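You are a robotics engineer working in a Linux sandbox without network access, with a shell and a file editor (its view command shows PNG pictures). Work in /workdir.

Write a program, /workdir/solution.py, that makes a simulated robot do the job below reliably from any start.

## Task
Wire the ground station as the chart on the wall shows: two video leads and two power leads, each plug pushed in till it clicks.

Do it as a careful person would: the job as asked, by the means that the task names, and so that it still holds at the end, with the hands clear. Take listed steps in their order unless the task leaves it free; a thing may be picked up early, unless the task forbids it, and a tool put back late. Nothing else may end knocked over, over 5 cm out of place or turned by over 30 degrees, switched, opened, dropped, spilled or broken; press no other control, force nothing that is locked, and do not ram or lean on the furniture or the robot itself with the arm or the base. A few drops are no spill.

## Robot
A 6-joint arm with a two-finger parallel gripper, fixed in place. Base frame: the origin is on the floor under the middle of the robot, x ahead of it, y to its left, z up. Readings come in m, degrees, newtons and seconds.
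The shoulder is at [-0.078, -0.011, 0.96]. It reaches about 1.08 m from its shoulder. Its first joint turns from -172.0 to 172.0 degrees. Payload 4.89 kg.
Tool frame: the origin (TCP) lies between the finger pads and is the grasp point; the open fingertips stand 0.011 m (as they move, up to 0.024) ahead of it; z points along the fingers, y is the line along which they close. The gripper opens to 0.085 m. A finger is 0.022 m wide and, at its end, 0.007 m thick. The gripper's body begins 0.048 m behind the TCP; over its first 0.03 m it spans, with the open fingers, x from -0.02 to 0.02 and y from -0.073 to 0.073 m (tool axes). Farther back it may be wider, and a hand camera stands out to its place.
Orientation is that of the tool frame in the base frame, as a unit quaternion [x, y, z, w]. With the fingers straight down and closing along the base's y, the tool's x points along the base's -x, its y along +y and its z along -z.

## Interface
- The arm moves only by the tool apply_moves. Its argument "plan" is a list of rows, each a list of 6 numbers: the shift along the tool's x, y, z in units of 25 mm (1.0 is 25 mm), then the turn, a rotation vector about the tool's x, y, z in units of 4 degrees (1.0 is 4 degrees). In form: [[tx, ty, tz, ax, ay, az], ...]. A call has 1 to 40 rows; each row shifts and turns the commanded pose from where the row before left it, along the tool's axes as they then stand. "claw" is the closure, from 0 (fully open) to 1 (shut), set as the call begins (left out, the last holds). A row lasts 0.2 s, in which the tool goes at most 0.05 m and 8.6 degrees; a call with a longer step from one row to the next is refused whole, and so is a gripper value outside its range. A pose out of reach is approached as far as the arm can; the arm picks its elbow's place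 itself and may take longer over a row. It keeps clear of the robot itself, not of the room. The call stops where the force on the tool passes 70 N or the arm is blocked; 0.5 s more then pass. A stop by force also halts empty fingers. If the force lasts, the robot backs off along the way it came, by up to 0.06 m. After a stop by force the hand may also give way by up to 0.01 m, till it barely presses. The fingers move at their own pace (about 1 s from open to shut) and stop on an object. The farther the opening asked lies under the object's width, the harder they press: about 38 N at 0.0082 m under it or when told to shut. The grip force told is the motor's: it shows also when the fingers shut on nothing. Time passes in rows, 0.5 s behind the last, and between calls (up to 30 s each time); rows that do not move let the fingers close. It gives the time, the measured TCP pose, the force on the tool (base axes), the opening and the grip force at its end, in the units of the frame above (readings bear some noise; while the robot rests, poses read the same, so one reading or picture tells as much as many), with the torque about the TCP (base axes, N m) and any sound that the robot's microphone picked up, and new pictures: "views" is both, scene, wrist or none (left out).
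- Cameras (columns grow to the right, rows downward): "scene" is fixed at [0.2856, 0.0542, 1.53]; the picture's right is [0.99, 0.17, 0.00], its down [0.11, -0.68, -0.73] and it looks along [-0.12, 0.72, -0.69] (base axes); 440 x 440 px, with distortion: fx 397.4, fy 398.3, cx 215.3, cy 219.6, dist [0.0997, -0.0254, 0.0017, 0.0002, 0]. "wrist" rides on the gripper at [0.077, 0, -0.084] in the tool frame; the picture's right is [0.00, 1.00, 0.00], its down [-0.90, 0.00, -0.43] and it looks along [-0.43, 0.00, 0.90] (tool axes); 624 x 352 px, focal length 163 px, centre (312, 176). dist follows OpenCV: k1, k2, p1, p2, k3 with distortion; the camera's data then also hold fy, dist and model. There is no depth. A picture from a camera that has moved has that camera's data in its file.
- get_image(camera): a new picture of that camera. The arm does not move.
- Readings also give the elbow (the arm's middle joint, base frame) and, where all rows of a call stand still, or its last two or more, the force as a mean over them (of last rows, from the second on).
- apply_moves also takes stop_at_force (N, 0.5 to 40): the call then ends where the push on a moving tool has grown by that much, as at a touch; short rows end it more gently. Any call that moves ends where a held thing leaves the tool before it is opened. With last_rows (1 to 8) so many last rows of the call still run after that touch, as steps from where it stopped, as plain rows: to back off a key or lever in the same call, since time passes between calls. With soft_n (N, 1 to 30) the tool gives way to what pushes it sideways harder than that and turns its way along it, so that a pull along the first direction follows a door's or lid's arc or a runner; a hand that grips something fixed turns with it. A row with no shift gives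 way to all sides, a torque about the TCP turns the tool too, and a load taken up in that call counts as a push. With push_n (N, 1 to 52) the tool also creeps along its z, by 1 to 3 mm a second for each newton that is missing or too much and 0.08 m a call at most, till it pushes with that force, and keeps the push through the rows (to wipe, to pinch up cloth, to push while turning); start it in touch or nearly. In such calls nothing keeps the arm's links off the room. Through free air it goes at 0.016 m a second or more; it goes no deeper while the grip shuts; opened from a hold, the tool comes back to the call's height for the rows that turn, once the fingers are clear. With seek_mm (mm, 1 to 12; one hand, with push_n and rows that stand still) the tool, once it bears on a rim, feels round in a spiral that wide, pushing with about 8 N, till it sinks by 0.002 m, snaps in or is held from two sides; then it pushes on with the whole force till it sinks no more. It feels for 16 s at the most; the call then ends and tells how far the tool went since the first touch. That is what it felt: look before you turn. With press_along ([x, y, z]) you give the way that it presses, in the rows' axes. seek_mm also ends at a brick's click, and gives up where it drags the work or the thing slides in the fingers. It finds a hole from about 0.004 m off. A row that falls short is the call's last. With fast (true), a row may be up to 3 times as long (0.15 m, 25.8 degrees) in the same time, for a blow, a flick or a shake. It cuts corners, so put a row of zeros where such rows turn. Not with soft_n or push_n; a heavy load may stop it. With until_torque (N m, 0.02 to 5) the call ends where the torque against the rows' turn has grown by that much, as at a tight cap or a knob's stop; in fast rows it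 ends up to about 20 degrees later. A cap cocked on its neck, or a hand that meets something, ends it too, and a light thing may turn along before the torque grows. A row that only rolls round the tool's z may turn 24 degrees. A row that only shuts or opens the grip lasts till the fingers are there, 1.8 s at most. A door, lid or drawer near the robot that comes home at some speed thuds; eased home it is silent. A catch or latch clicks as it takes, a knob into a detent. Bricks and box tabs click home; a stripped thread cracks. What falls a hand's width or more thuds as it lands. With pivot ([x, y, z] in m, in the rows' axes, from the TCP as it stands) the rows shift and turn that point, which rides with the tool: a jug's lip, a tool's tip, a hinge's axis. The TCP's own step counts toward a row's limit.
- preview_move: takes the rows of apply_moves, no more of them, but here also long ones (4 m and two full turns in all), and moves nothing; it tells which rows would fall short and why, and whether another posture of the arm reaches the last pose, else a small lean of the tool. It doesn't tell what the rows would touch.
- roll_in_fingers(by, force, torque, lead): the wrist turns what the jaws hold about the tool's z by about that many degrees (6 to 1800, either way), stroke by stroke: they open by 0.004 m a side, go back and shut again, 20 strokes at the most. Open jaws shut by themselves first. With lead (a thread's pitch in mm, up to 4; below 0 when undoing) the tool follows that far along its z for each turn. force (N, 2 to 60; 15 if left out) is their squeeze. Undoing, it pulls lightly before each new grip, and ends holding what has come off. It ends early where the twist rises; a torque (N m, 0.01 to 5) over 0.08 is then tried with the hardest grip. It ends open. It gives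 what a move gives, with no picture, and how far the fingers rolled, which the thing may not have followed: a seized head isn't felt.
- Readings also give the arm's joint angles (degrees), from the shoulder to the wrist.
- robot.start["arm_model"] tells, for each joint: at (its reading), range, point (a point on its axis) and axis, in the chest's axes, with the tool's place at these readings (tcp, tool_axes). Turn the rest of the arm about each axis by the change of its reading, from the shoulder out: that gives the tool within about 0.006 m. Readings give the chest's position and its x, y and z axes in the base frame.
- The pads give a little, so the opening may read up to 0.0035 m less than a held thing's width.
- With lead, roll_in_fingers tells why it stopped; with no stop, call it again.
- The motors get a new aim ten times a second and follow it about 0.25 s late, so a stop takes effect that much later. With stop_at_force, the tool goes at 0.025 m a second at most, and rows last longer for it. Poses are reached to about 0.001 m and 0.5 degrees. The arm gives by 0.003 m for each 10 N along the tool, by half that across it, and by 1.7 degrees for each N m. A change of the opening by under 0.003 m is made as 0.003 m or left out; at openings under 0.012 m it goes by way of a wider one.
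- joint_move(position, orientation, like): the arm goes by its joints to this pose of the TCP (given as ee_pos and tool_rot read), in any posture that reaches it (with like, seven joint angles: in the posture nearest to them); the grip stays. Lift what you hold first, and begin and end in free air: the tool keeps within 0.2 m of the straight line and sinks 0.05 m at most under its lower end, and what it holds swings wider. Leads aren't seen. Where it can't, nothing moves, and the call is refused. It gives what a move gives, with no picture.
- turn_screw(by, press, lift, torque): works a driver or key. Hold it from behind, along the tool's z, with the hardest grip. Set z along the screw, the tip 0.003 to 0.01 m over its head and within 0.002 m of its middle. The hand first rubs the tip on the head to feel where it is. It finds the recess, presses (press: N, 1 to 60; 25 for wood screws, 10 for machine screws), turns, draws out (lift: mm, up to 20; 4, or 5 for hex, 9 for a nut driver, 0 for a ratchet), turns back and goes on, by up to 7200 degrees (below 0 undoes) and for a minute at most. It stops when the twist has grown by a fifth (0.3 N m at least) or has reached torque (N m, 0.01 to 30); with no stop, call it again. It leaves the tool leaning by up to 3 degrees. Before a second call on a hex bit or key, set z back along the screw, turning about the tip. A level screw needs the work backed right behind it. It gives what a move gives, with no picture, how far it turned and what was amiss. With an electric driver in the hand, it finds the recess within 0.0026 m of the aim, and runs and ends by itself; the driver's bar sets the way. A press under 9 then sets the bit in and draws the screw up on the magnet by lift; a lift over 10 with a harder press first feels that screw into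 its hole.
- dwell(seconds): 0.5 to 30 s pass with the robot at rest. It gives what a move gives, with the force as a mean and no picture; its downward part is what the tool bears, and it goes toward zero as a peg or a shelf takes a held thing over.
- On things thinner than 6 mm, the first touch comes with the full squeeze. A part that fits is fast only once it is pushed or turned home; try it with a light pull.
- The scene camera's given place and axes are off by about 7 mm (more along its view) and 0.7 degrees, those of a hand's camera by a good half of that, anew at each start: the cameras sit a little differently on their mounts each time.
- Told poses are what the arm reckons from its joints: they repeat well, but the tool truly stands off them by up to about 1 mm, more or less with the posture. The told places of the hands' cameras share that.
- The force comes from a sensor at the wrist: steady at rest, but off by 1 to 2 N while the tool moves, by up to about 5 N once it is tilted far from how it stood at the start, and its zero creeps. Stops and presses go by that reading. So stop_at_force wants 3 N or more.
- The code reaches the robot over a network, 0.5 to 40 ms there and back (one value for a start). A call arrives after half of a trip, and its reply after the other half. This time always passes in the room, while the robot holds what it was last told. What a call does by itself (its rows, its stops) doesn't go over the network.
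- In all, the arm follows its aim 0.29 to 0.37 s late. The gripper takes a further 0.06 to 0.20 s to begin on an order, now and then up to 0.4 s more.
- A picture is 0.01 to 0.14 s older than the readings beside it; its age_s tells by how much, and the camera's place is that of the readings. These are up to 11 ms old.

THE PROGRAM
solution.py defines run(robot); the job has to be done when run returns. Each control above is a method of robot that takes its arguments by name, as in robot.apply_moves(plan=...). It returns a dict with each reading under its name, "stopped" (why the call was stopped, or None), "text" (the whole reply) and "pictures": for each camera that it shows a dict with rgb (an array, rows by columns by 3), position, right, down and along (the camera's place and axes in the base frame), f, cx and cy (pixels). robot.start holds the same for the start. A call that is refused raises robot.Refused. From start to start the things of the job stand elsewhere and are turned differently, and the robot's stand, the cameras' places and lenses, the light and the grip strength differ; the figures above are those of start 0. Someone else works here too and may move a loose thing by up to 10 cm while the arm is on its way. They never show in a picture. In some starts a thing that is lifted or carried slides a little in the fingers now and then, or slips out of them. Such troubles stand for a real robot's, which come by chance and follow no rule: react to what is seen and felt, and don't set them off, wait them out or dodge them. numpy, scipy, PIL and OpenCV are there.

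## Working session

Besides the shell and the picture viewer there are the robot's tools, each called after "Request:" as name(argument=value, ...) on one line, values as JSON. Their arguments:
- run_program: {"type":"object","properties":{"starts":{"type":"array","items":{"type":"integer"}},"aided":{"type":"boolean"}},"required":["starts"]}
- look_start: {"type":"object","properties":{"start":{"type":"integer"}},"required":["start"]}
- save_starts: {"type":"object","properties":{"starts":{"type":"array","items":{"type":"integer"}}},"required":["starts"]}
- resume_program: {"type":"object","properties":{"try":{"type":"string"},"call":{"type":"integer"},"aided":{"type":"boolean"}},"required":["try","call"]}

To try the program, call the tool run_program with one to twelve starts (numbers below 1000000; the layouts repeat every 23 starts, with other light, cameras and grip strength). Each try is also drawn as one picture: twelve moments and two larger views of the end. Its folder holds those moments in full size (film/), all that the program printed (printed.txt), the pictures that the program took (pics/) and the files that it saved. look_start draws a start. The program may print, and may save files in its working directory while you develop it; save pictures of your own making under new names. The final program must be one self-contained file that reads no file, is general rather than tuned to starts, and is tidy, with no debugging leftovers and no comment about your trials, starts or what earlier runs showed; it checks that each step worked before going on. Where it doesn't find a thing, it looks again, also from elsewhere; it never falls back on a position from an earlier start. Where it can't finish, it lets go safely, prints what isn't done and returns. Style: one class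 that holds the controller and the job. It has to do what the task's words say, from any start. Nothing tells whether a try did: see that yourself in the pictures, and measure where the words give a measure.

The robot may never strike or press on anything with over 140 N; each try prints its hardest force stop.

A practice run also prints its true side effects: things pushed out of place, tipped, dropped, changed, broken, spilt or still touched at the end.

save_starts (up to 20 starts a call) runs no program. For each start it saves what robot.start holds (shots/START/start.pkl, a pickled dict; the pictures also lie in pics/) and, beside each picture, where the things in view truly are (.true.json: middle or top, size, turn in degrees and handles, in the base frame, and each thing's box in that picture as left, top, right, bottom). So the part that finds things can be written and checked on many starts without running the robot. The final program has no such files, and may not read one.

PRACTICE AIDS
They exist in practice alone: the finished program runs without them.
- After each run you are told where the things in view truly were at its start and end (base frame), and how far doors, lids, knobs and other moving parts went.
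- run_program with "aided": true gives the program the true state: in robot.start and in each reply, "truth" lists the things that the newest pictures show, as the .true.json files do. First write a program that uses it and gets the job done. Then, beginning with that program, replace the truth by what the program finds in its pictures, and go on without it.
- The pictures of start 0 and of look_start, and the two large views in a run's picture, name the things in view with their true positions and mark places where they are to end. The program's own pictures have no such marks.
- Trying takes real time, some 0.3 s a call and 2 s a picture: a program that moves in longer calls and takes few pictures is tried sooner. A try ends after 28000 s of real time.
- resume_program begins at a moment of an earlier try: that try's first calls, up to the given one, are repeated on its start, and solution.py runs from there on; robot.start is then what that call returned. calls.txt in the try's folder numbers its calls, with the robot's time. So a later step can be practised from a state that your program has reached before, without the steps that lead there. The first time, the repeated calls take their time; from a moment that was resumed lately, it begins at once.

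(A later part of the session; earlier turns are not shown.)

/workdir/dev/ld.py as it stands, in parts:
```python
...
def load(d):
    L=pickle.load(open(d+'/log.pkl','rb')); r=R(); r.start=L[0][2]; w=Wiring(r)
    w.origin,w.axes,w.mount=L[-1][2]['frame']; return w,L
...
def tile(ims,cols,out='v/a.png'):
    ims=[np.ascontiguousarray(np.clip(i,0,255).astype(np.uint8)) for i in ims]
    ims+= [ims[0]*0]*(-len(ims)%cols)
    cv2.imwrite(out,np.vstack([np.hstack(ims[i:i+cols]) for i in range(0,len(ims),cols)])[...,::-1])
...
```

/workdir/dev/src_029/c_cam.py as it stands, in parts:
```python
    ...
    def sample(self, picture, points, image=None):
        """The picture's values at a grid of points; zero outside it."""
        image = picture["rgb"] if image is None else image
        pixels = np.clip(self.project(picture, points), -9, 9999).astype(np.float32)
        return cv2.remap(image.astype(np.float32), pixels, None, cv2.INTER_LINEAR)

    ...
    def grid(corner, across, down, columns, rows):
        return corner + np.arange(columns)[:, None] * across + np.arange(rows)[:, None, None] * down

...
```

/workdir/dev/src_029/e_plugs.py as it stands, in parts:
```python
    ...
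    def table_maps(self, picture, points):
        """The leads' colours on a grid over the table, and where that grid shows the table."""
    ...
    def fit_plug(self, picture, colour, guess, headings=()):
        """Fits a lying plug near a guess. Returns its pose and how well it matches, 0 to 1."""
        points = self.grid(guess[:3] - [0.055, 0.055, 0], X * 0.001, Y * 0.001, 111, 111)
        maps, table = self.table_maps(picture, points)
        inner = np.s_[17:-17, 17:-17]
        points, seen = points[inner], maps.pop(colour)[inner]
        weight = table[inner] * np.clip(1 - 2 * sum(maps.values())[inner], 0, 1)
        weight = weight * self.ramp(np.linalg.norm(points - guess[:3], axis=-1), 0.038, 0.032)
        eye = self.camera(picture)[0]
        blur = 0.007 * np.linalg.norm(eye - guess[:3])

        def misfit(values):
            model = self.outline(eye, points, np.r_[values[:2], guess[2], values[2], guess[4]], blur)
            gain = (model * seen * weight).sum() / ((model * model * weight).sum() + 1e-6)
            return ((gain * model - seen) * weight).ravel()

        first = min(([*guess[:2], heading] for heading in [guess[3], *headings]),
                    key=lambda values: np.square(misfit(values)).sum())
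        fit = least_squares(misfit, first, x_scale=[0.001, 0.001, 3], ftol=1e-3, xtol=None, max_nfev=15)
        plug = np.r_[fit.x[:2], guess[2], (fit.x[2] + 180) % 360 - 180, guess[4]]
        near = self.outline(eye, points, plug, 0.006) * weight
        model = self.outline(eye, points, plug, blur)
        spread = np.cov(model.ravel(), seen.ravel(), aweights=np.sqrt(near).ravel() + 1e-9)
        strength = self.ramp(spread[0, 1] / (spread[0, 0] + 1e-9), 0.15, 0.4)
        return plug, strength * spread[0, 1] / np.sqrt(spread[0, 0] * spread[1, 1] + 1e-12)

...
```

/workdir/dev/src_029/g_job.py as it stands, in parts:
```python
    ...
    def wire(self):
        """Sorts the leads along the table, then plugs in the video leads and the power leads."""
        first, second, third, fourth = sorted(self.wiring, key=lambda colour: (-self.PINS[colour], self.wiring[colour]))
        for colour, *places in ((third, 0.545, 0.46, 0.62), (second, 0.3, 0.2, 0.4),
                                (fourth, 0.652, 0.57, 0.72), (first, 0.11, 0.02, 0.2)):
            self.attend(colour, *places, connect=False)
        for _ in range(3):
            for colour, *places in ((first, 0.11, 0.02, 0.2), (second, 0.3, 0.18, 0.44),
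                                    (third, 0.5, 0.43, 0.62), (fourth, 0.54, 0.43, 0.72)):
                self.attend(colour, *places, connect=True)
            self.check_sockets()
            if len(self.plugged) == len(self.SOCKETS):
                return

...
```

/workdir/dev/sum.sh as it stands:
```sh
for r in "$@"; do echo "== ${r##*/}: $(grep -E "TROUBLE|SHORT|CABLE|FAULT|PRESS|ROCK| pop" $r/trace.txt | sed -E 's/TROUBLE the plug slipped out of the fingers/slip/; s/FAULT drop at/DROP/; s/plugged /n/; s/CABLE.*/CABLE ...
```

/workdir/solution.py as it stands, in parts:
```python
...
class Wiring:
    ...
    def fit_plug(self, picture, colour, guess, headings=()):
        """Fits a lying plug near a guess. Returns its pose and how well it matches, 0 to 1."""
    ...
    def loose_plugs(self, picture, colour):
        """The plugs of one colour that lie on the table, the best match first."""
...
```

View /workdir/runs/029_start114/film.png

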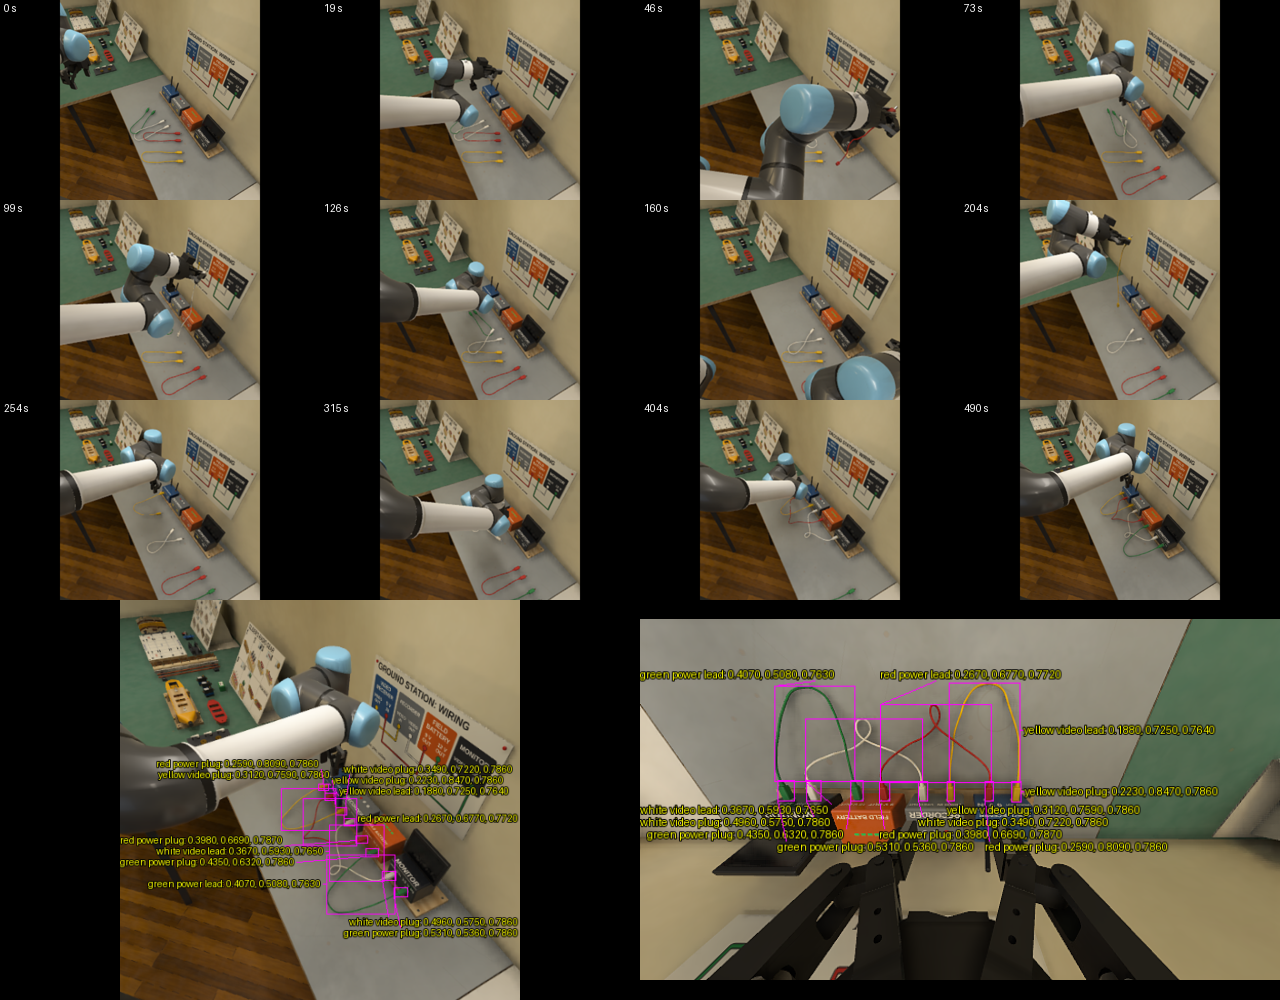

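```bash
cd /workdir && for r in runs/028_* runs/029_*; do grep "cand" $r/trace.txt | awk -v r=${r##*/} '{m=$NF; if (m>0.62 && m<0.93) print r, $0}'; done | head -60; echo; cat runs/029_*/trace.txt | grep cand | awk '{m=$NF; b=int(m*50)/50; h[$2" "b]++} END{for(k in h) print k,h[k]}' | sort | awk '$2>0.5' | tr '\n' ';'; cat dev/crop.py; cat dev/pc.py
```

```text
028_start14    cand white [131. -88.   6.   3.   0.] 0.92
028_start14    cand white [ 627. -105.    6.    7.    0.] 0.78
028_start14    cand white [164.  -6.   6.  -0.   0.] 0.7
028_start14    cand white [ 628. -117.    6.  169.    0.] 0.65
028_start22    cand white [ 160. -103.    6.   77.    0.] 0.9
028_start22    cand white [202. -87.   6.  55.   0.] 0.86
028_start22    cand white [-221. -313.    6.   50.    0.] 0.76
028_start22    cand white [ 629. -109.    6. -179.    0.] 0.8
028_start22    cand white [330. -76.   6. -62.   0.] 0.91
029_start112    cand white [ 121. -123.    6.   90.    0.] 0.86
029_start112    cand white [-221. -314.    6.   49.    0.] 0.83
029_start112    cand white [ 149. -106.    6.   60.    0.] 0.83
029_start113    cand white [ 125. -116.    6.   -7.    0.] 0.92
029_start113    cand white [  90. -311.    6.   97.    0.] 0.69
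029_start113    cand white [-210. -324.    6. -151.    0.] 0.68
029_start114    cand white [ 160. -103.    6.   76.    0.] 0.92
029_start114    cand white [204. -90.   6.  56.   0.] 0.86
029_start114    cand white [331. -79.   6. -64.   0.] 0.92
029_start115    cand white [ 89. -59.   6. -28.   0.] 0.9
029_start115    cand white [164. -10.   6.   2.   0.] 0.74
029_start116    cand white [-217. -315.    6.   45.    0.] 0.67
029_start116    cand white [262. -86.   6. -23.   0.] 0.92
029_start116    cand white [161.  -7.   6.   1.   0.] 0.7
029_start117    cand white [123. -93.   6.   1.   0.] 0.89
029_start117    cand white [311. -96.   6.  -4.   0.] 0.92
029_start118    cand white [-208. -325.    6. -147.    0.] 0.68
029_start118    cand white [310. -96.   6. -23.   0.] 0.92
029_start118    cand white [158.  -5.   6.   1.   0.] 0.66
029_start119    cand white [117. -70.   6.  10.   0.] 0.91
029_start119    cand white [308. -95.   6.  -4.   0.] 0.92
029_start119    cand white [ 628. -119.    6.  174.    0.] 0.82
029_start119    cand white [ 626. -107.    6.    9.    0.] 0.81
029_start119    cand white [164. -10.   6.   0.   0.] 0.66
029_start120    cand white [-220. -313.    6.   49.    0.] 0.82
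029_start120    cand white [ 630. -113.    6.    6.    0.] 0.86
029_start120    cand white [164.  -7.   6.   2.   0.] 0.75
029_start121    cand white [ 164. -110.    6.  -20.    0.] 0.92
029_start121    cand white [ 311. -102.    6.   -3.    0.] 0.92
029_start122    cand white [157.  -3.   6. 173.   0.] 0.63
029_start123    cand white [103. -73.   6. -15.   0.] 0.91
029_start123    cand white [164.  -6.   6.   2.   0.] 0.74

green 0.94 13;green 0.96 57;green 0.98 14;red 0.96 20;red 0.98 64;white 0.52 6;white 0.54 2;white 0.56 3;white 0.58 1;white 0.6 1;white 0.62 2;white 0.66 3;white 0.68 3;white 0.7 1;white 0.74 3;white 0.8 1;white 0.82 4;white 0.86 3;white 0.88 1;white 0.9 3;white 0.92 34;white 0.94 41;white 0.96 2;yellow 0.96 38;yellow 0.98 46;"""crop.py dir:call ... -> v/a.png, zoomed middle of wrist pictures"""
from ld import *
ims=[]
for a in sys.argv[1:]:
    d,i=a.split(':'); w,L=load(d); p=L[int(i)][2]['pictures']['wrist']['rgb'][::-1,::-1]
    ims.append(label(cv2.resize(np.ascontiguousarray(p[90:330,200:424]),None,fx=1.6,fy=1.6),i))
tile(ims,4,'v/a.png')
"""pictures of calls a..b: pc.py dir a b cam [cols]"""
from ld import *
w,L=load(sys.argv[1]); cam=sys.argv[4]; ims=[]
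for i in range(int(sys.argv[2]),min(len(L),int(sys.argv[3])+1)):
    p=L[i][2].get('pictures',{}).get(cam)
    if p is not None: ims.append(label(p['rgb'][::-1,::-1] if cam=='wrist' else p['rgb'],i))
tile(ims,int(sys.argv[5]) if len(sys.argv)>5 else 3,'v/%s.png'%cam)
```

```bash
cd /workdir && grep -B4 -A3 "630. -113" runs/029_start120/trace.txt; cat dev/ld.py; cat dev/sv.py
```

```text
  #131 apply t=275 p=[125.  -28.7 116.8] hd=-0.3 tilt=12.0 F=[ 0.1 -0.   0.1] w=25.9 {} 1  
  #132 apply t=277 p=[ 265.8 -131.   239.9] hd=-0.1 tilt=0.2 F=[ 0.5  0.2 -0.8] w=25.9 {'views': 'wrist', 'claw': 0.7} 7  
   cand white [267. -84.   6.  -1.   0.] 0.95
   cand white [310. -98.   6.  -3.   0.] 0.93
   cand white [ 630. -113.    6.    6.    0.] 0.86
SURVEY white [array([267., -84.,  -1.]), array([310., -98.,  -3.]), array([ 630., -113.,    6.])]
  #133 apply t=278 p=[267.4 -90.9 117.5] hd=-0.6 tilt=11.7 F=[ 0.8 -0.1 -0.2] w=25.9 {'claw': 0.7} 4  
  #134 apply t=280 p=[266.7 -91.1  76.8] hd=-1.2 tilt=12.5 F=[ 0.8  0.6 -0.3] w=25.9 {'views': 'wrist'} 3  
import sys,pickle,glob,time,importlib; sys.path.insert(0,'/workdir')
import numpy as np, cv2
from solution import *
class R: pass
def load(d):
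    L=pickle.load(open(d+'/log.pkl','rb')); r=R(); r.start=L[0][2]; w=Wiring(r)
    w.origin,w.axes,w.mount=L[-1][2]['frame']; return w,L
def data():
    D=sorted(glob.glob('runs/008_*')+glob.glob('runs/009_*')+glob.glob('runs/010_*'),key=lambda d:int(d.split('start')[1]))
    for d in D: yield (int(d.split('start')[1]),*load(d))
def pics(L,tag): return [o['pictures']['wrist'] for n,k,o in L if o.get('tag')==tag and 'wrist' in o.get('pictures',{})]
def truth(w,o):
    out=[]
    for x in o.get('truth',[]):
        if 'plug' in x['name']:
            c=(np.array(x['centre'])-w.origin)@w.axes; hd=(x['yaw']-np.degrees(np.arctan2(w.axes[1,0],w.axes[0,0]))+180)%360-180
            if 'video' in x['name']: c=c-0.002*w.way(hd)
            out.append((x['name'].split()[0],c,hd))
    return out
def tile(ims,cols,out='v/a.png'):
    ims=[np.ascontiguousarray(np.clip(i,0,255).astype(np.uint8)) for i in ims]
    ims+= [ims[0]*0]*(-len(ims)%cols)
    cv2.imwrite(out,np.vstack([np.hstack(ims[i:i+cols]) for i in range(0,len(ims),cols)])[...,::-1])
def label(i,t):
    i=np.ascontiguousarray(np.clip(i,0,255).astype(np.uint8)); cv2.putText(i,str(t),(3,14),0,0.5,(255,0,255),1); return i
"""montage of the survey pictures of tries: sv.py dir [dir...] -> v/a.png"""
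from ld import *
ims=[]; cols=5
for d in sys.argv[1:]:
    w,L=load(d); n0=len(ims)
    for i,(n,k,o) in enumerate(L):
        if 'wrist' in o.get('pictures',{}) and 'ee_pos' in o and i>9 and o['gripper_width']>0.02:
            p=(np.array(o['ee_pos'])-w.origin)@w.axes; Rm=Rotation.from_quat(o['tool_rot']).as_matrix()
            if p[2]>0.18 and abs(Rm[2,2])>0.99 and abs(p[1]+0.13)<0.005:
                ims.append(label(w.sample(o['pictures']['wrist'],w.grid(np.array([-0.12,0.04,0.005]),X*.0022,-Y*.0022,390,170)),d.split('/')[1]+' #%d'%i))
    if ims: ims+=[ims[0]*0]*(-len(ims)%cols)
tile(ims[:45],cols,'v/a.png')
if len(ims)>45: tile(ims[45:90],cols,'v/b.png')
print(len(ims))
```

```bash
cd /workdir && cat > dev/fp.py <<'E'
from ld import *
w,L=load('runs/029_start120'); p=L[132][2]['pictures']['wrist']
pts=w.grid(np.array([0.5,0.0,0.0065]),X*.0005,-Y*.0005,500,500)
a=w.sample(p,pts)
pts2=w.grid(np.array([0.5,0.0,0.0065]),X*.001,-Y*.001,250,250)
m,t=w.table_maps(p,pts2)
b=cv2.resize(np.dstack([m['white'],m['green'],t*0.5])*255,(500,500))
tile([a,b,cv2.resize(p['rgb'][::-1,::-1].copy(),(500,500))],3)
E
python3 dev/fp.py
```

```text
(no output)
```

View /workdir/v/a.png

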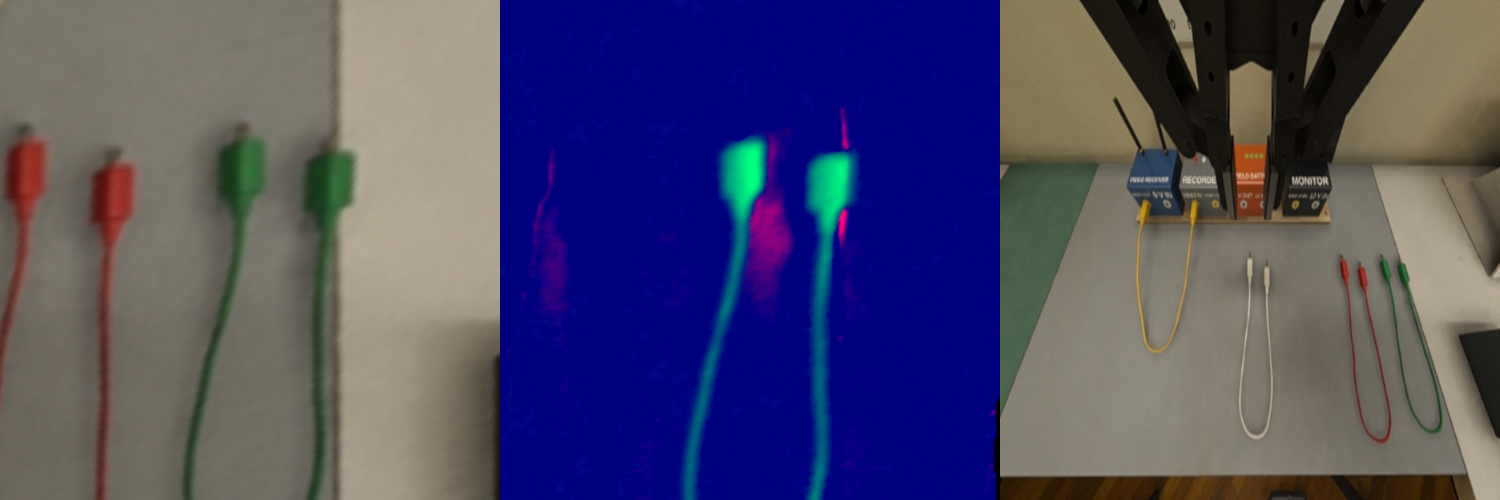

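```bash
cd /workdir && cat > dev/gain.py <<'E'
from ld import *
import solution
solution.note=lambda *a:None
orig=Wiring.ramp
last={}
def ramp(v,lo,hi):
    if (lo,hi)==(0.15,0.4): last['g']=float(v)
    return orig(v,lo,hi)
Wiring.ramp=staticmethod(ramp)
of=Wiring.fit_plug
rec=[]
def fp(s,pic,col,guess,headings=()):
    r=of(s,pic,col,guess,headings)
    if len(headings)==1: rec.append((r[0],r[1],last['g']))
    return r
Wiring.fit_plug=fp
for d in sys.argv[1:]:
    w,L=load(d); out=[]
    for i,(n,k,o) in enumerate(L):
        if 'wrist' in o.get('pictures',{}) and 'ee_pos' in o and i>9 and o['gripper_width']>0.02:
            p=(np.array(o['ee_pos'])-w.origin)@w.axes; Rm=Rotation.from_quat(o['tool_rot']).as_matrix()
            if p[2]>0.18 and abs(Rm[2,2])>0.99 and abs(p[1]+0.13)<0.005 and 0.15<p[0]<0.42 and i<165:
                rec.clear(); w.loose_plugs(o['pictures']['wrist'],'white')
                out+=[(int(r[0][0]*1000),int(r[0][1]*1000),round(float(r[1]),2),round(r[2],2)) for r in rec if r[1]>0.72 and -0.3<r[0][1]<-0.012]
    tr=[x for x in out if x[0]<480]
    print(d[5:],'true gain',min(x[3] for x in tr),max(x[3] for x in tr),'low',[x for x in tr if x[2]<0.86 or x[3]<0.6],'false',[x for x in out if x[0]>=480])
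E
time python3 dev/gain.py runs/028_* runs/029_* runs/027_*
```

```text
028_start14 true gain 1.06 1.14 low [] false [(627, -117, 0.76, 0.45), (627, -105, 0.78, 0.44)]
028_start22 true gain 0.98 1.12 low [] false [(625, -104, 0.84, 0.49), (628, -108, 0.8, 0.42)]
029_start112 true gain 0.98 1.13 low [(149, -106, 0.83, 0.98)] false [(626, -99, 0.81, 0.52)]
029_start113 true gain 1.05 1.13 low [] false [(629, -118, 0.77, 0.41)]
029_start114 true gain 1.0 1.13 low [] false [(629, -117, 0.8, 0.44)]
029_start115 true gain 1.03 1.12 low [] false []
029_start116 true gain 1.06 1.13 low [] false []
029_start117 true gain 1.02 1.09 low [] false []
029_start118 true gain 1.04 1.12 low [] false []
029_start119 true gain 1.07 1.12 low [] false [(626, -119, 0.8, 0.45), (628, -118, 0.82, 0.4), (625, -106, 0.81, 0.42)]
029_start120 true gain 1.07 1.12 low [] false [(628, -108, 0.81, 0.47), (630, -112, 0.86, 0.49)]
029_start121 true gain 1.03 1.12 low [] false []
029_start122 true gain 1.07 1.14 low [] false [(626, -95, 0.75, 0.45)]
029_start123 true gain 1.05 1.11 low [] false []
027_start1 true gain 1.04 1.12 low [] false [(626, -110, 0.84, 0.49)]
027_start10 true gain 1.06 1.11 low [] false [(630, -116, 0.73, 0.38), (628, -99, 0.8, 0.44)]
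027_start13 true gain 1.03 1.1 low [] false [(625, -104, 0.84, 0.56)]
027_start8 true gain 1.03 1.11 low [] false []
real	0m49.083s
user	0m48.154s
sys	0m0.906s
```

```bash
cd /workdir && cat > dev/gain2.py <<'E'
from ld import *
import solution,re
solution.note=lambda *a:None
orig=Wiring.ramp
last={}
def ramp(v,lo,hi):
    if (lo,hi)==(0.15,0.4): last['g']=float(v)
    return orig(v,lo,hi)
Wiring.ramp=staticmethod(ramp)
for d in sys.argv[1:]:
    try: w,L=load(d)
    except Exception as e: continue
    i=None; out={}
    for line in open(d+'/trace.txt'):
        m=re.match(r'  #(\d+)',line)
        if m: i=int(m.group(1))
        m=re.match(r'\s+(close|cand) (\w+) \[(.*)\] ([\d.]+)',line)
        if m and float(m.group(4))>0.88 and 'wrist' in L[i][2].get('pictures',{}):
            g=np.array(m.group(3).split(),float)/[1000,1000,1000,1,1]; g[2]=0.0065
            if m.group(2)!='white' and m.group(1)=='cand': continue
            p,mt=w.fit_plug(L[i][2]['pictures']['wrist'],m.group(2),g)
            out.setdefault(m.group(1)+m.group(2)[0],[]).append(last['g'])
    pic=L[10][2].get('pictures',{}).get('wrist')
    print(d[5:],{k:round(min(v),2) for k,v in sorted(out.items())},'table',None if pic is None else np.median(pic['rgb'][40:120,200:420],(0,1)))
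E
time python3 dev/gain2.py runs/017_* runs/026_* runs/029_* runs/016_* runs/015_*
```

```text
017_start100 {'candw': 1.02, 'closeg': 0.82, 'closer': 0.99, 'closew': 0.92, 'closey': 0.9} table [159. 158. 146.]
017_start101 {'candw': 1.05, 'closeg': 0.86, 'closer': 0.95, 'closew': 0.89, 'closey': 0.89} table [147. 133. 113.]
017_start102 {'candw': 1.02, 'closeg': 0.95, 'closer': 0.99, 'closew': 0.91, 'closey': 0.93} table [122. 122. 115.]
017_start103 {'candw': 1.04, 'closeg': 0.89, 'closer': 0.94, 'closew': 0.93, 'closey': 0.81} table [181. 167. 147.]
017_start104 {'candw': 1.03, 'closeg': 0.85, 'closer': 0.91, 'closew': 0.87, 'closey': 0.82} table [152. 146. 131.]
017_start105 {'candw': 1.06, 'closeg': 0.81, 'closer': 0.95, 'closew': 0.89, 'closey': 0.88} table [122. 115. 105.]
017_start106 {'candw': 1.05, 'closeg': 0.85, 'closer': 0.97, 'closew': 0.94, 'closey': 0.89} table [144. 138. 119.]
017_start107 {'candw': 1.03, 'closeg': 0.84, 'closer': 0.92, 'closew': 0.87, 'closey': 0.81} table [155. 161. 153.]
017_start108 {'candw': 1.02, 'closeg': 0.88, 'closer': 0.97, 'closew': 0.89, 'closey': 0.89} table [132. 124. 108.]
017_start109 {'candw': 1.04, 'closeg': 0.8, 'closer': 0.96, 'closew': 0.98, 'closey': 0.85} table [141. 137. 133.]
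017_start110 {'candw': 1.08, 'closeg': 0.89, 'closer': 0.97, 'closew': 0.91, 'closey': 0.88} table [144. 140. 127.]
017_start111 {'candw': 1.03, 'closeg': 0.82, 'closer': 0.94, 'closew': 0.9, 'closey': 0.83} table [136. 131. 116.]
026_start0 {'candw': 1.03, 'closeg': 0.79, 'closer': 0.92, 'closew': 0.92, 'closey': 0.87} table [138. 134. 122.]
026_start10 {'candw': 1.03, 'closeg': 0.86, 'closer': 0.95, 'closew': 0.95, 'closey': 0.88} table [154. 148. 132.]
026_start19 {'candw': 1.03, 'closeg': 0.77, 'closer': 0.89, 'closew': 0.93, 'closey': 0.8} table [166. 148. 123.]
026_start22 {'candw': 1.0, 'closeg': 0.85, 'closer': 1.0, 'closew': 0.86, 'closey': 0.86} table [131. 129. 115.]
026_start4 {'candw': 1.0, 'closeg': 0.85, 'closer': 0.94, 'closew': 0.99, 'closey': 0.85} table [171. 168. 150.]
026_start6 {'candw': 1.04, 'closeg': 0.84, 'closer': 0.89, 'closew': 0.79, 'closey': 0.78} table [164. 150. 127.]
029_start112 {'candw': 1.07, 'closeg': 0.79, 'closer': 0.95, 'closew': 0.95, 'closey': 0.85} table [140. 140. 131.]
029_start113 {'candw': 1.06, 'closeg': 0.86, 'closer': 1.03, 'closew': 1.0, 'closey': 0.93} table [130. 124. 105.]
029_start114 {'candw': 1.07, 'closeg': 0.81, 'closer': 0.98, 'closew': 0.98, 'closey': 0.9} table [160. 153. 136.]
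029_start115 {'candw': 1.03, 'closeg': 0.82, 'closer': 0.92, 'closew': 0.92, 'closey': 0.8} table [170. 163. 155.]
029_start116 {'candw': 1.07, 'closeg': 0.81, 'closer': 0.95, 'closew': 0.95, 'closey': 0.87} table [135. 129. 114.]
029_start117 {'candw': 1.02, 'closeg': 0.85, 'closer': 0.95, 'closew': 0.93, 'closey': 0.86} table [176. 158. 137.]
029_start118 {'candw': 1.04, 'closeg': 0.92, 'closer': 0.92, 'closew': 0.87, 'closey': 0.85} table [151. 152. 140.]
029_start119 {'candw': 1.07, 'closeg': 0.88, 'closer': 1.0, 'closew': 0.98, 'closey': 0.94} table [164. 141. 122.]
029_start120 {'candw': 1.07, 'closeg': 0.85, 'closer': 0.96, 'closew': 0.89, 'closey': 0.86} table [133. 126. 112.]
029_start121 {'candw': 1.05, 'closeg': 0.85, 'closer': 0.91, 'closew': 0.93, 'closey': 0.8} table [130. 130. 119.]
029_start122 {'candw': 1.1, 'closeg': 0.83, 'closer': 0.97, 'closew': 0.99, 'closey': 0.89} table [141. 133. 108.]
029_start123 {'candw': 1.05, 'closeg': 0.81, 'closer': 0.89, 'closew': 0.93, 'closey': 0.83} table [154. 151. 133.]
016_start11 {'candw': 1.05, 'closeg': 0.65, 'closer': 1.03, 'closew': 0.94, 'closey': 0.94} table [128. 118. 102.]
016_start16 {'candw': 1.01, 'closeg': 0.85, 'closer': 0.98, 'closew': 0.9, 'closey': 0.88} table [139. 129. 110.]
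016_start2 {'candw': 1.02, 'closeg': 0.85, 'closer': 0.98, 'closew': 0.86, 'closey': 0.86} table [148. 149. 141.]
016_start21 {'candw': 1.02, 'closeg': 0.82, 'closer': 0.93, 'closew': 0.9, 'closey': 0.79} table [146. 141. 131.]
016_start6 {'candw': 1.04, 'closeg': 0.85, 'closer': 0.83, 'closew': 0.84, 'closey': 0.77} table [163. 150. 127.]
016_start7 {'candw': 1.05, 'closeg': 0.89, 'closer': 0.96, 'closew': 0.88, 'closey': 0.87} table [139. 136. 117.]
015_start19 {'candw': 1.03, 'closeg': 0.78, 'closer': 0.94, 'closew': 0.92, 'closey': 0.79} table [165. 147. 122.]
015_start3 {'candw': 1.07, 'closeg': 0.85, 'closer': 0.96, 'closew': 0.91, 'closey': 0.89} table [126. 117. 102.]
015_start8 {'candw': 1.04, 'closeg': 0.85, 'closer': 0.94, 'closew': 0.91, 'closey': 0.85} table [137. 133. 116.]
015_start9 {'candw': 1.02, 'closeg': 0.89, 'closer': 1.02, 'closew': 0.92, 'closey': 0.95} table [126. 120. 102.]
real	0m30.625s
user	0m29.001s
sys	0m1.191s
```

```bash
cd /workdir && python3 - <<'E'
import re
p='src/e_plugs.py'; s=open(p).read()
a="""        strength = self.ramp(spread[0, 1] / (spread[0, 0] + 1e-9), 0.15, 0.4)
"""
b="""        contrast = spread[0, 1] / (spread[0, 0] + 1e-9) / (0.75 if colour == "white" else 0.4)
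        strength = self.ramp(contrast, 0.4, 1)
"""
assert a in s; open(p,'w').write(s.replace(a,b))
p='src/g_job.py'; s=open(p).read()
a="""        first, second, third, fourth = sorted(self.wiring, key=lambda colour: (-self.PINS[colour], self.wiring[colour]))
"""
b="""        first, second = sorted(("yellow", "white"), key=self.wiring.get)
        third, fourth = sorted(("red", "green"), key=self.wiring.get)
"""
assert a in s; open(p,'w').write(s.replace(a,b))
E
cat dev/fault.py; sh dev/build.sh dev/fault.py; python3 -c "import solution"
```

```text
class Faulty(Tap):
    """opens the fingers in the middle of some moves, to practise the recoveries"""
    def apply_moves(s,**kw):
        f=Tap.__getattr__(s,'apply_moves'); w=s.w; plan=kw['plan']
        length=np.linalg.norm(np.array(plan)[:,:3],axis=1).sum()*0.025
        rate=s.rate*(4 if w.plugged or length<0.02 else 0.4)
        if w.held is not None and s.left>0 and kw.get('claw') is None and len(plan)>1 and s.rng.random()<rate*(0.015+length):
            s.left-=1; k=int(s.rng.integers(1,len(plan)))
            o=f(**{**kw,'plan':plan[:k]})
            if o['stopped'] or o.get('heard'): return o
            note('FAULT drop at',(((np.array(o['ee_pos'])-w.origin)@w.axes)*1000).round(),'plugged',len(w.plugged))
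            f(plan=[[0]*6]*3,claw=0.7)
            return f(**{**kw,'plan':[[0]*6]+plan[k:],'claw':1})
        return f(**kw)
def run(robot):
    t=Faulty(robot); w=Wiring(t); t.w=w
    t.rng=np.random.default_rng(int(robot.start['pictures']['scene']['rgb'].sum())+SEED); t.left=4; t.rate=0.35
    try: w.run()
    finally: t.save()
SEED=1
```

Request:
run_program(starts=[1,3,9,12,14,17,20,21], aided=true)

```text
start 1: the program ran to its end; ended at 870 s after 388 calls; force stops 0; side effects: none; picture: runs/030_start1/film.png
truly, at the start (base frame, m): yellow video lead middle [0.246, 0.452, 0.744]; yellow video plug middle [0.358, 0.496, 0.746], turned -80.0 degrees; yellow video plug middle [0.363, 0.45, 0.746], turned -79.0 degrees; white video lead middle [0.146, 0.588, 0.743]; white video plug middle [0.166, 0.705, 0.746], turned -21.0 degrees; white video plug middle [0.209, 0.689, 0.746], turned -21.0 degrees; red power lead middle [0.178, 0.455, 0.743]; red power plug middle [0.19, 0.573, 0.746], turned -17.0 degrees; red power plug middle [0.232, 0.556, 0.747], turned -17.0 degrees; green power lead middle [0.044, 0.646, 0.743]; green power plug middle [0.079, 0.757, 0.746], turned -29.0 degrees; green power plug middle [0.119, 0.735, 0.746], turned -29.0 degrees; address label middle [0.542, 0.09, 0.815], turned -45.0 degrees; label feeder middle [0.569, 0.117, 0.777], turned -45.0 degrees; wheel box middle [0.459, 0.013, 0.755], turned -40.0 degrees
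truly, at the end (base frame, m): yellow video lead middle [0.119, 0.745, 0.766]; yellow video plug middle [0.241, 0.759, 0.786], turned -45.0 degrees; yellow video plug middle [0.153, 0.847, 0.786], turned -45.0 degrees; white video lead middle [0.279, 0.577, 0.762]; white video plug middle [0.278, 0.722, 0.786], turned -45.0 degrees; white video plug middle [0.425, 0.575, 0.786], turned -45.0 degrees; red power lead middle [0.186, 0.707, 0.773]; red power plug middle [0.328, 0.669, 0.786], turned 135.0 degrees; red power plug middle [0.188, 0.809, 0.786], turned -45.0 degrees; green power lead middle [0.336, 0.508, 0.763]; green power plug middle [0.365, 0.632, 0.786], turned -45.0 degrees; green power plug middle [0.46, 0.537, 0.786], turned -45.0 degrees
All eight plugs are in.

start 3: the program ran to its end; ended at 839 s after 349 calls; force stops 0; side effects: none; picture: runs/030_start3/film.png
truly, at the start (base frame, m): yellow video lead middle [0.229, 0.404, 0.743]; yellow video plug middle [0.289, 0.507, 0.746], turned -42.0 degrees; yellow video plug middle [0.324, 0.476, 0.746], turned -42.0 degrees; white video lead middle [0.136, 0.594, 0.743]; white video plug middle [0.181, 0.703, 0.746], turned -33.0 degrees; white video plug middle [0.219, 0.678, 0.746], turned -33.0 degrees; red power lead middle [0.174, 0.528, 0.743]; red power plug middle [0.24, 0.624, 0.746], turned -46.0 degrees; red power plug middle [0.272, 0.59, 0.746], turned -46.0 degrees; green power lead middle [-0.042, 0.806, 0.743]; green power plug middle [0.052, 0.874, 0.746], turned -66.0 degrees; green power plug middle [0.071, 0.832, 0.746], turned -66.0 degrees; address label middle [0.507, 0.125, 0.815], turned -45.0 degrees; label feeder middle [0.534, 0.152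, 0.777], turned -45.0 degrees
truly, at the end (base frame, m): yellow video lead middle [0.082, 0.76, 0.763]; yellow video plug middle [0.117, 0.882, 0.786], turned -45.0 degrees; yellow video plug middle [0.206, 0.794, 0.786], turned -45.0 degrees; white video lead middle [0.253, 0.611, 0.771]; white video plug middle [0.39, 0.61, 0.786], turned 109.0 degrees; white video plug middle [0.242, 0.757, 0.786], turned 126.0 degrees; red power lead middle [0.163, 0.716, 0.774]; red power plug middle [0.152, 0.844, 0.786], turned 135.0 degrees; red power plug middle [0.293, 0.704, 0.786], turned 132.0 degrees; green power lead middle [0.3, 0.543, 0.763]; green power plug middle [0.329, 0.667, 0.786], turned -45.0 degrees; green power plug middle [0.425, 0.572, 0.786], turned -45.0 degrees
All eight plugs are in.

start 9: the program ran to its end; ended at 679 s after 297 calls; force stops 0; side effects: none; picture: runs/030_start9/film.png
truly, at the start (base frame, m): yellow video lead middle [0.366, 0.309, 0.743]; yellow video plug middle [0.423, 0.414, 0.746], turned -39.0 degrees; yellow video plug middle [0.458, 0.385, 0.746], turned -39.0 degrees; white video lead middle [0.147, 0.504, 0.744]; white video plug middle [0.228, 0.601, 0.746], turned -46.0 degrees; white video plug middle [0.241, 0.558, 0.746], turned -44.0 degrees; red power lead middle [0.218, 0.466, 0.743]; red power plug middle [0.316, 0.528, 0.746], turned -65.0 degrees; red power plug middle [0.334, 0.486, 0.746], turned -70.0 degrees; green power lead middle [0.104, 0.582, 0.743]; green power plug middle [0.123, 0.696, 0.746], turned -21.0 degrees; green power plug middle [0.166, 0.68, 0.746], turned -21.0 degrees
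truly, at the end (base frame, m): yellow video lead middle [0.154, 0.619, 0.762]; yellow video plug middle [0.188, 0.741, 0.786], turned -45.0 degrees; yellow video plug middle [0.276, 0.653, 0.786], turned -45.0 degrees; white video lead middle [0.315, 0.47, 0.762]; white video plug middle [0.313, 0.616, 0.786], turned -45.0 degrees; white video plug middle [0.46, 0.469, 0.786], turned -45.0 degrees; red power lead middle [0.234, 0.598, 0.774]; red power plug middle [0.363, 0.563, 0.786], turned 135.0 degrees; red power plug middle [0.223, 0.703, 0.785], turned 48.0 degrees; green power lead middle [0.371, 0.402, 0.763]; green power plug middle [0.4, 0.526, 0.786], turned -45.0 degrees; green power plug middle [0.495, 0.43, 0.786], turned -45.0 degrees
All eight plugs are in.

start 12: the program ran to its end; ended at 503 s after 247 calls; force stops 0; side effects: none; picture: runs/030_start12/film.png
truly, at the start (base frame, m): yellow video lead middle [0.39, 0.439, 0.744]; yellow video plug middle [0.47, 0.528, 0.746], turned -51.0 degrees; yellow video plug middle [0.497, 0.491, 0.746], turned -54.0 degrees; white video lead middle [0.327, 0.624, 0.744]; white video plug middle [0.412, 0.706, 0.746], turned -53.0 degrees; white video plug middle [0.437, 0.669, 0.746], turned -58.0 degrees; red power lead middle [0.386, 0.505, 0.743]; red power plug middle [0.436, 0.612, 0.746], turned -38.0 degrees; red power plug middle [0.472, 0.582, 0.746], turned -37.0 degrees; green power lead middle [0.286, 0.682, 0.744]; green power plug middle [0.302, 0.798, 0.746], turned -19.0 degrees; green power plug middle [0.345, 0.782, 0.746], turned -21.0 degrees
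truly, at the end (base frame, m): yellow video lead middle [0.294, 0.76, 0.764]; yellow video plug middle [0.329, 0.882, 0.786], turned -45.0 degrees; yellow video plug middle [0.418, 0.794, 0.786], turned -45.0 degrees; white video lead middle [0.456, 0.612, 0.762]; white video plug middle [0.455, 0.757, 0.786], turned -45.0 degrees; white video plug middle [0.602, 0.61, 0.786], turned -45.0 degrees; red power lead middle [0.371, 0.711, 0.773]; red power plug middle [0.505, 0.704, 0.786], turned -45.0 degrees; red power plug middle [0.365, 0.844, 0.786], turned -45.0 degrees; green power lead middle [0.513, 0.543, 0.763]; green power plug middle [0.541, 0.667, 0.786], turned -45.0 degrees; green power plug middle [0.637, 0.572, 0.786], turned -45.0 degrees
All eight plugs are in.

start 14: the program ran to its end; ended at 629 s after 298 calls; force stops 0; side effects: none; picture: runs/030_start14/film.png
truly, at the start (base frame, m): yellow video lead middle [0.302, 0.391, 0.743]; yellow video plug middle [0.368, 0.49, 0.746], turned -45.0 degrees; yellow video plug middle [0.4, 0.458, 0.746], turned -45.0 degrees; white video lead middle [0.088, 0.573, 0.743]; white video plug middle [0.158, 0.666, 0.746], turned -44.0 degrees; white video plug middle [0.19, 0.636, 0.746], turned -52.0 degrees; red power lead middle [0.114, 0.536, 0.745]; red power plug middle [0.236, 0.569, 0.746], turned -79.0 degrees; red power plug middle [0.219, 0.52, 0.746], turned -80.0 degrees; green power lead middle [0.033, 0.61, 0.744]; green power plug middle [0.086, 0.725, 0.746], turned -29.0 degrees; green power plug middle [0.11, 0.68, 0.746], turned -27.0 degrees
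truly, at the end (base frame, m): yellow video lead middle [0.082, 0.69, 0.763]; yellow video plug middle [0.117, 0.812, 0.786], turned -45.0 degrees; yellow video plug middle [0.206, 0.723, 0.786], turned -45.0 degrees; white video lead middle [0.244, 0.543, 0.761]; white video plug middle [0.243, 0.687, 0.786], turned -45.0 degrees; white video plug middle [0.39, 0.54, 0.786], turned -45.0 degrees; red power lead middle [0.16, 0.64, 0.772]; red power plug middle [0.293, 0.633, 0.786], turned -45.0 degrees; red power plug middle [0.153, 0.773, 0.786], turned -45.0 degrees; green power lead middle [0.301, 0.473, 0.763]; green power plug middle [0.329, 0.597, 0.786], turned -45.0 degrees; green power plug middle [0.425, 0.501, 0.786], turned -45.0 degrees
truly, parts that move: brown carton left top flap turns from 90 (shut) to 0 (open) degrees: 0 at the start, 0 to 0 on the way, 0 at the end; brown carton front top flap turns from 90 (shut) to 0 (open) degrees: 0 at the start, 0 to 0 on the way, 0 at the end
All eight plugs are in.

start 17: the program ran to its end; ended at 878 s after 372 calls; force stops 0; side effects: none; picture: runs/030_start17/film.png
truly, at the start (base frame, m): yellow video lead middle [0.45, 0.428, 0.743]; yellow video plug middle [0.441, 0.546, 0.746], turned -7.0 degrees; yellow video plug middle [0.486, 0.541, 0.746], turned -7.0 degrees; white video lead middle [0.231, 0.619, 0.743]; white video plug middle [0.309, 0.709, 0.746], turned -52.0 degrees; white video plug middle [0.337, 0.673, 0.746], turned -52.0 degrees; red power lead middle [0.277, 0.517, 0.743]; red power plug middle [0.333, 0.619, 0.746], turned -40.0 degrees; red power plug middle [0.368, 0.59, 0.746], turned -40.0 degrees; green power lead middle [0.171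, 0.752, 0.743]; green power plug middle [0.224, 0.855, 0.746], turned -39.0 degrees; green power plug middle [0.26, 0.827, 0.746], turned -39.0 degrees; address label middle [0.648, 0.125, 0.815], turned -45.0 degrees; gyro box middle [0.466, 0.021, 0.753], turned 52.0 degrees; wheel box middle [0.565, 0.049, 0.755], turned -40.0 degrees; label feeder middle [0.675, 0.152, 0.777], turned -45.0 degrees
truly, at the end (base frame, m): yellow video lead middle [0.224, 0.76, 0.763]; yellow video plug middle [0.259, 0.882, 0.786], turned -45.0 degrees; yellow video plug middle [0.347, 0.794, 0.786], turned -45.0 degrees; white video lead middle [0.384, 0.614, 0.761]; white video plug middle [0.384, 0.757, 0.786], turned -45.0 degrees; white video plug middle [0.531, 0.61, 0.786], turned -45.0 degrees; red power lead middle [0.3, 0.711, 0.769]; red power plug middle [0.434, 0.704, 0.787], turned -45.0 degrees; red power plug middle [0.294, 0.844, 0.786], turned 135.0 degrees; green power lead middle [0.442, 0.543, 0.763]; green power plug middle [0.471, 0.667, 0.786], turned -45.0 degrees; green power plug middle [0.566, 0.572, 0.786], turned -45.0 degrees
All eight plugs are in.

start 20: the program ran to its end; ended at 591 s after 276 calls; force stops 0; side effects: none; picture: runs/030_start20/film.png
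truly, at the start (base frame, m): yellow video lead middle [0.348, 0.402, 0.743]; yellow video plug middle [0.4, 0.509, 0.746], turned -37.0 degrees; yellow video plug middle [0.437, 0.481, 0.746], turned -37.0 degrees; white video lead middle [0.154, 0.547, 0.744]; white video plug middle [0.2, 0.646, 0.746], turned -38.0 degrees; white video plug middle [0.243, 0.636, 0.747], turned -38.0 degrees; red power lead middle [0.214, 0.559, 0.743]; red power plug middle [0.305, 0.633, 0.746], turned -63.0 degrees; red power plug middle [0.325, 0.592, 0.746], turned -63.0 degrees; green power lead middle [0.125, 0.632, 0.743]; green power plug middle [0.133, 0.748, 0.746], turned -14.0 degrees; green power plug middle [0.177, 0.735, 0.746], turned -16.0 degrees
truly, at the end (base frame, m): yellow video lead middle [0.153, 0.69, 0.763]; yellow video plug middle [0.188, 0.812, 0.786], turned -45.0 degrees; yellow video plug middle [0.276, 0.723, 0.786], turned -45.0 degrees; white video lead middle [0.328, 0.557, 0.768]; white video plug middle [0.313, 0.687, 0.786], turned 135.0 degrees; white video plug middle [0.46, 0.54, 0.786], turned 135.0 degrees; red power lead middle [0.232, 0.641, 0.772]; red power plug middle [0.363, 0.633, 0.787], turned -45.0 degrees; red power plug middle [0.223, 0.773, 0.786], turned -45.0 degrees; green power lead middle [0.371, 0.472, 0.764]; green power plug middle [0.4, 0.597, 0.786], turned -45.0 degrees; green power plug middle [0.496, 0.501, 0.786], turned -45.0 degrees
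truly, parts that move: brown carton left top flap turns from 90 (shut) to 0 (open) degrees: 0 at the start, 0 to 0 on the way, 0 at the end
All eight plugs are in.

start 21: the program ran to its end; ended at 770 s after 337 calls; force stops 0; side effects: none; picture: runs/030_start21/film.png
truly, at the start (base frame, m): yellow video lead middle [0.427, 0.378, 0.743]; yellow video plug middle [0.465, 0.491, 0.746], turned -30.0 degrees; yellow video plug middle [0.505, 0.468, 0.746], turned -30.0 degrees; white video lead middle [0.157, 0.603, 0.744]; white video plug middle [0.24, 0.685, 0.746], turned -54.0 degrees; white video plug middle [0.268, 0.648, 0.746], turned -58.0 degrees; red power lead middle [0.293, 0.54, 0.743]; red power plug middle [0.338, 0.648, 0.746], turned -34.0 degrees; red power plug middle [0.376, 0.622, 0.746], turned -34.0 degrees; green power lead middle [0.095, 0.625, 0.744]; green power plug middle [0.139, 0.734, 0.746], turned -32.0 degrees; green power plug middle [0.177, 0.707, 0.746], turned -36.0 degrees; address label middle [0.613, 0.09, 0.815], turned -45.0 degrees; label feeder middle [0.64, 0.117, 0.777], turned -45.0 degrees
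truly, at the end (base frame, m): yellow video lead middle [0.194, 0.738, 0.763]; yellow video plug middle [0.312, 0.759, 0.785], turned -45.0 degrees; yellow video plug middle [0.223, 0.847, 0.786], turned -45.0 degrees; white video lead middle [0.349, 0.582, 0.758]; white video plug middle [0.349, 0.722, 0.786], turned -42.0 degrees; white video plug middle [0.496, 0.575, 0.786], turned -45.0 degrees; red power lead middle [0.266, 0.676, 0.772]; red power plug middle [0.399, 0.669, 0.786], turned -45.0 degrees; red power plug middle [0.259, 0.809, 0.786], turned -45.0 degrees; green power lead middle [0.407, 0.508, 0.765]; green power plug middle [0.531, 0.536, 0.786], turned 135.0 degrees; green power plug middle [0.435, 0.632, 0.786], turned 135.0 degrees
truly, parts that move: brown carton left top flap turns from 90 (shut) to 0 (open) degrees: 0 at the start, 0 to 0 on the way, 0 at the end
All eight plugs are in.
```

```bash
cd /workdir && sh dev/sum.sh runs/030_*; for r in runs/030_*; do python3 - $r <<'E'
import sys,pickle,numpy as np
L=pickle.load(open(sys.argv[1]+'/log.pkl','rb'))
F=[(round(float(np.linalg.norm(o['force'])),1),i) for i,(n,k,o) in enumerate(L) if 'force' in o]
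print(sys.argv[1],sorted(F)[-3:],{str(o.get('heard')) for n,k,o in L})
E
done
```

```text
== 030_start1: DROP [ 121 -125 257] n0;slip;blocked 11.8;blocked 11.6;blocked 11.4;blocked 11.7;blocked 11.5;blocked 4.9;something is in the way of the yellow plug;blocked 4.6;DROP [ 252 -107 74] n2;slip;DROP [343 -85 94] n4;slip;DROP [ 491 -119 132] n4;slip;the red plug is not where it was;CABLE;the red plug is not where it was;blocked 11.5; SHORT [-5 -1 19];a lead lies out of reach;
== 030_start12: DROP [ 277 -140 136] n0;slip;DROP [ 618 -102 64] n0;slip;DROP [ 136 -102 40] n1;slip;DROP [ 284 -146 54] n2;slip;
== 030_start14: DROP [182 -89 568] n0;slip; SHORT [ 9 -1 25];a lead lies out of reach;blocked 11.4;blocked 10.5;blocked 11.1;blocked 8.9;blocked 11.3;blocked 3.9;something is in the way of the green plug;DROP [ 96 -168 163] n0;slip;DROP [ 647 -153 192] n0;slip;
== 030_start17: DROP [250 -51 78] n4;slip;DROP [ 338 -107 201] n4;slip;DROP [ 495 -154 192] n4;slip;CABLE;DROP [ 539 -107 299] n4;slip;the red plug was not gripped;the red plug was not gripped;ROCK -3;ROCK 0;ROCK 3;ROCK 6;ROCK 9;ROCK 12;
== 030_start20: DROP [ 136 -124 83] n0;slip;DROP [455 -89 76] n4;slip;DROP [598 -93 70] n6;slip;DROP [571 -98 75] n7;slip;
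== 030_start21: the white plug is not where it was;the white plug is not where it was;the white plug is not where it was;CABLE;DROP [ 88 -126 318] n0;slip;DROP [282 -91 535] n0;slip;ROCK -3;ROCK 0;ROCK 3;ROCK 6;DROP [352 -84 91] n3;slip;DROP [287 -82 101] n4;slip;
== 030_start3: DROP [306 -90 524] n0;slip;CABLE;the white plug is not where it was;the white plug is not where it was;DROP [399 -88 84] n4;slip;DROP [466 -89 509] n4;slip;DROP [ 505 -135 403] n4;slip;CABLE;
== 030_start9:  SHORT [-31 -51 -10];DROP [120 -89 53] n1;slip;DROP [306 -84 99] n4;slip;DROP [477 -93 305] n4;slip;DROP [526 -57 41] n4;slip;CABLE;
runs/030_start1 [(22.8, 382), (25.3, 337), (26.1, 367)] {'None', 'thud', 'snap'}
runs/030_start12 [(24.4, 112), (26.2, 241), (28.3, 211)] {'None', 'snap', 'thud'}
runs/030_start14 [(19.6, 262), (22.9, 292), (28.0, 277)] {'thud, thud', 'None', 'thud', 'snap'}
runs/030_start17 [(29.7, 317), (31.1, 316), (31.6, 351)] {'thud', 'None', 'snap'}
runs/030_start20 [(24.4, 214), (29.7, 242), (29.8, 270)] {'snap', 'None'}
runs/030_start21 [(28.7, 286), (29.7, 205), (31.4, 206)] {'snap', 'thud', 'thud, thud', 'None'}
runs/030_start3 [(28.7, 343), (28.8, 328), (30.4, 313)] {'thud, thud', 'None', 'snap', 'thud'}
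runs/030_start9 [(19.6, 291), (21.1, 261), (24.6, 276)] {'thud', 'None', 'snap'}
```

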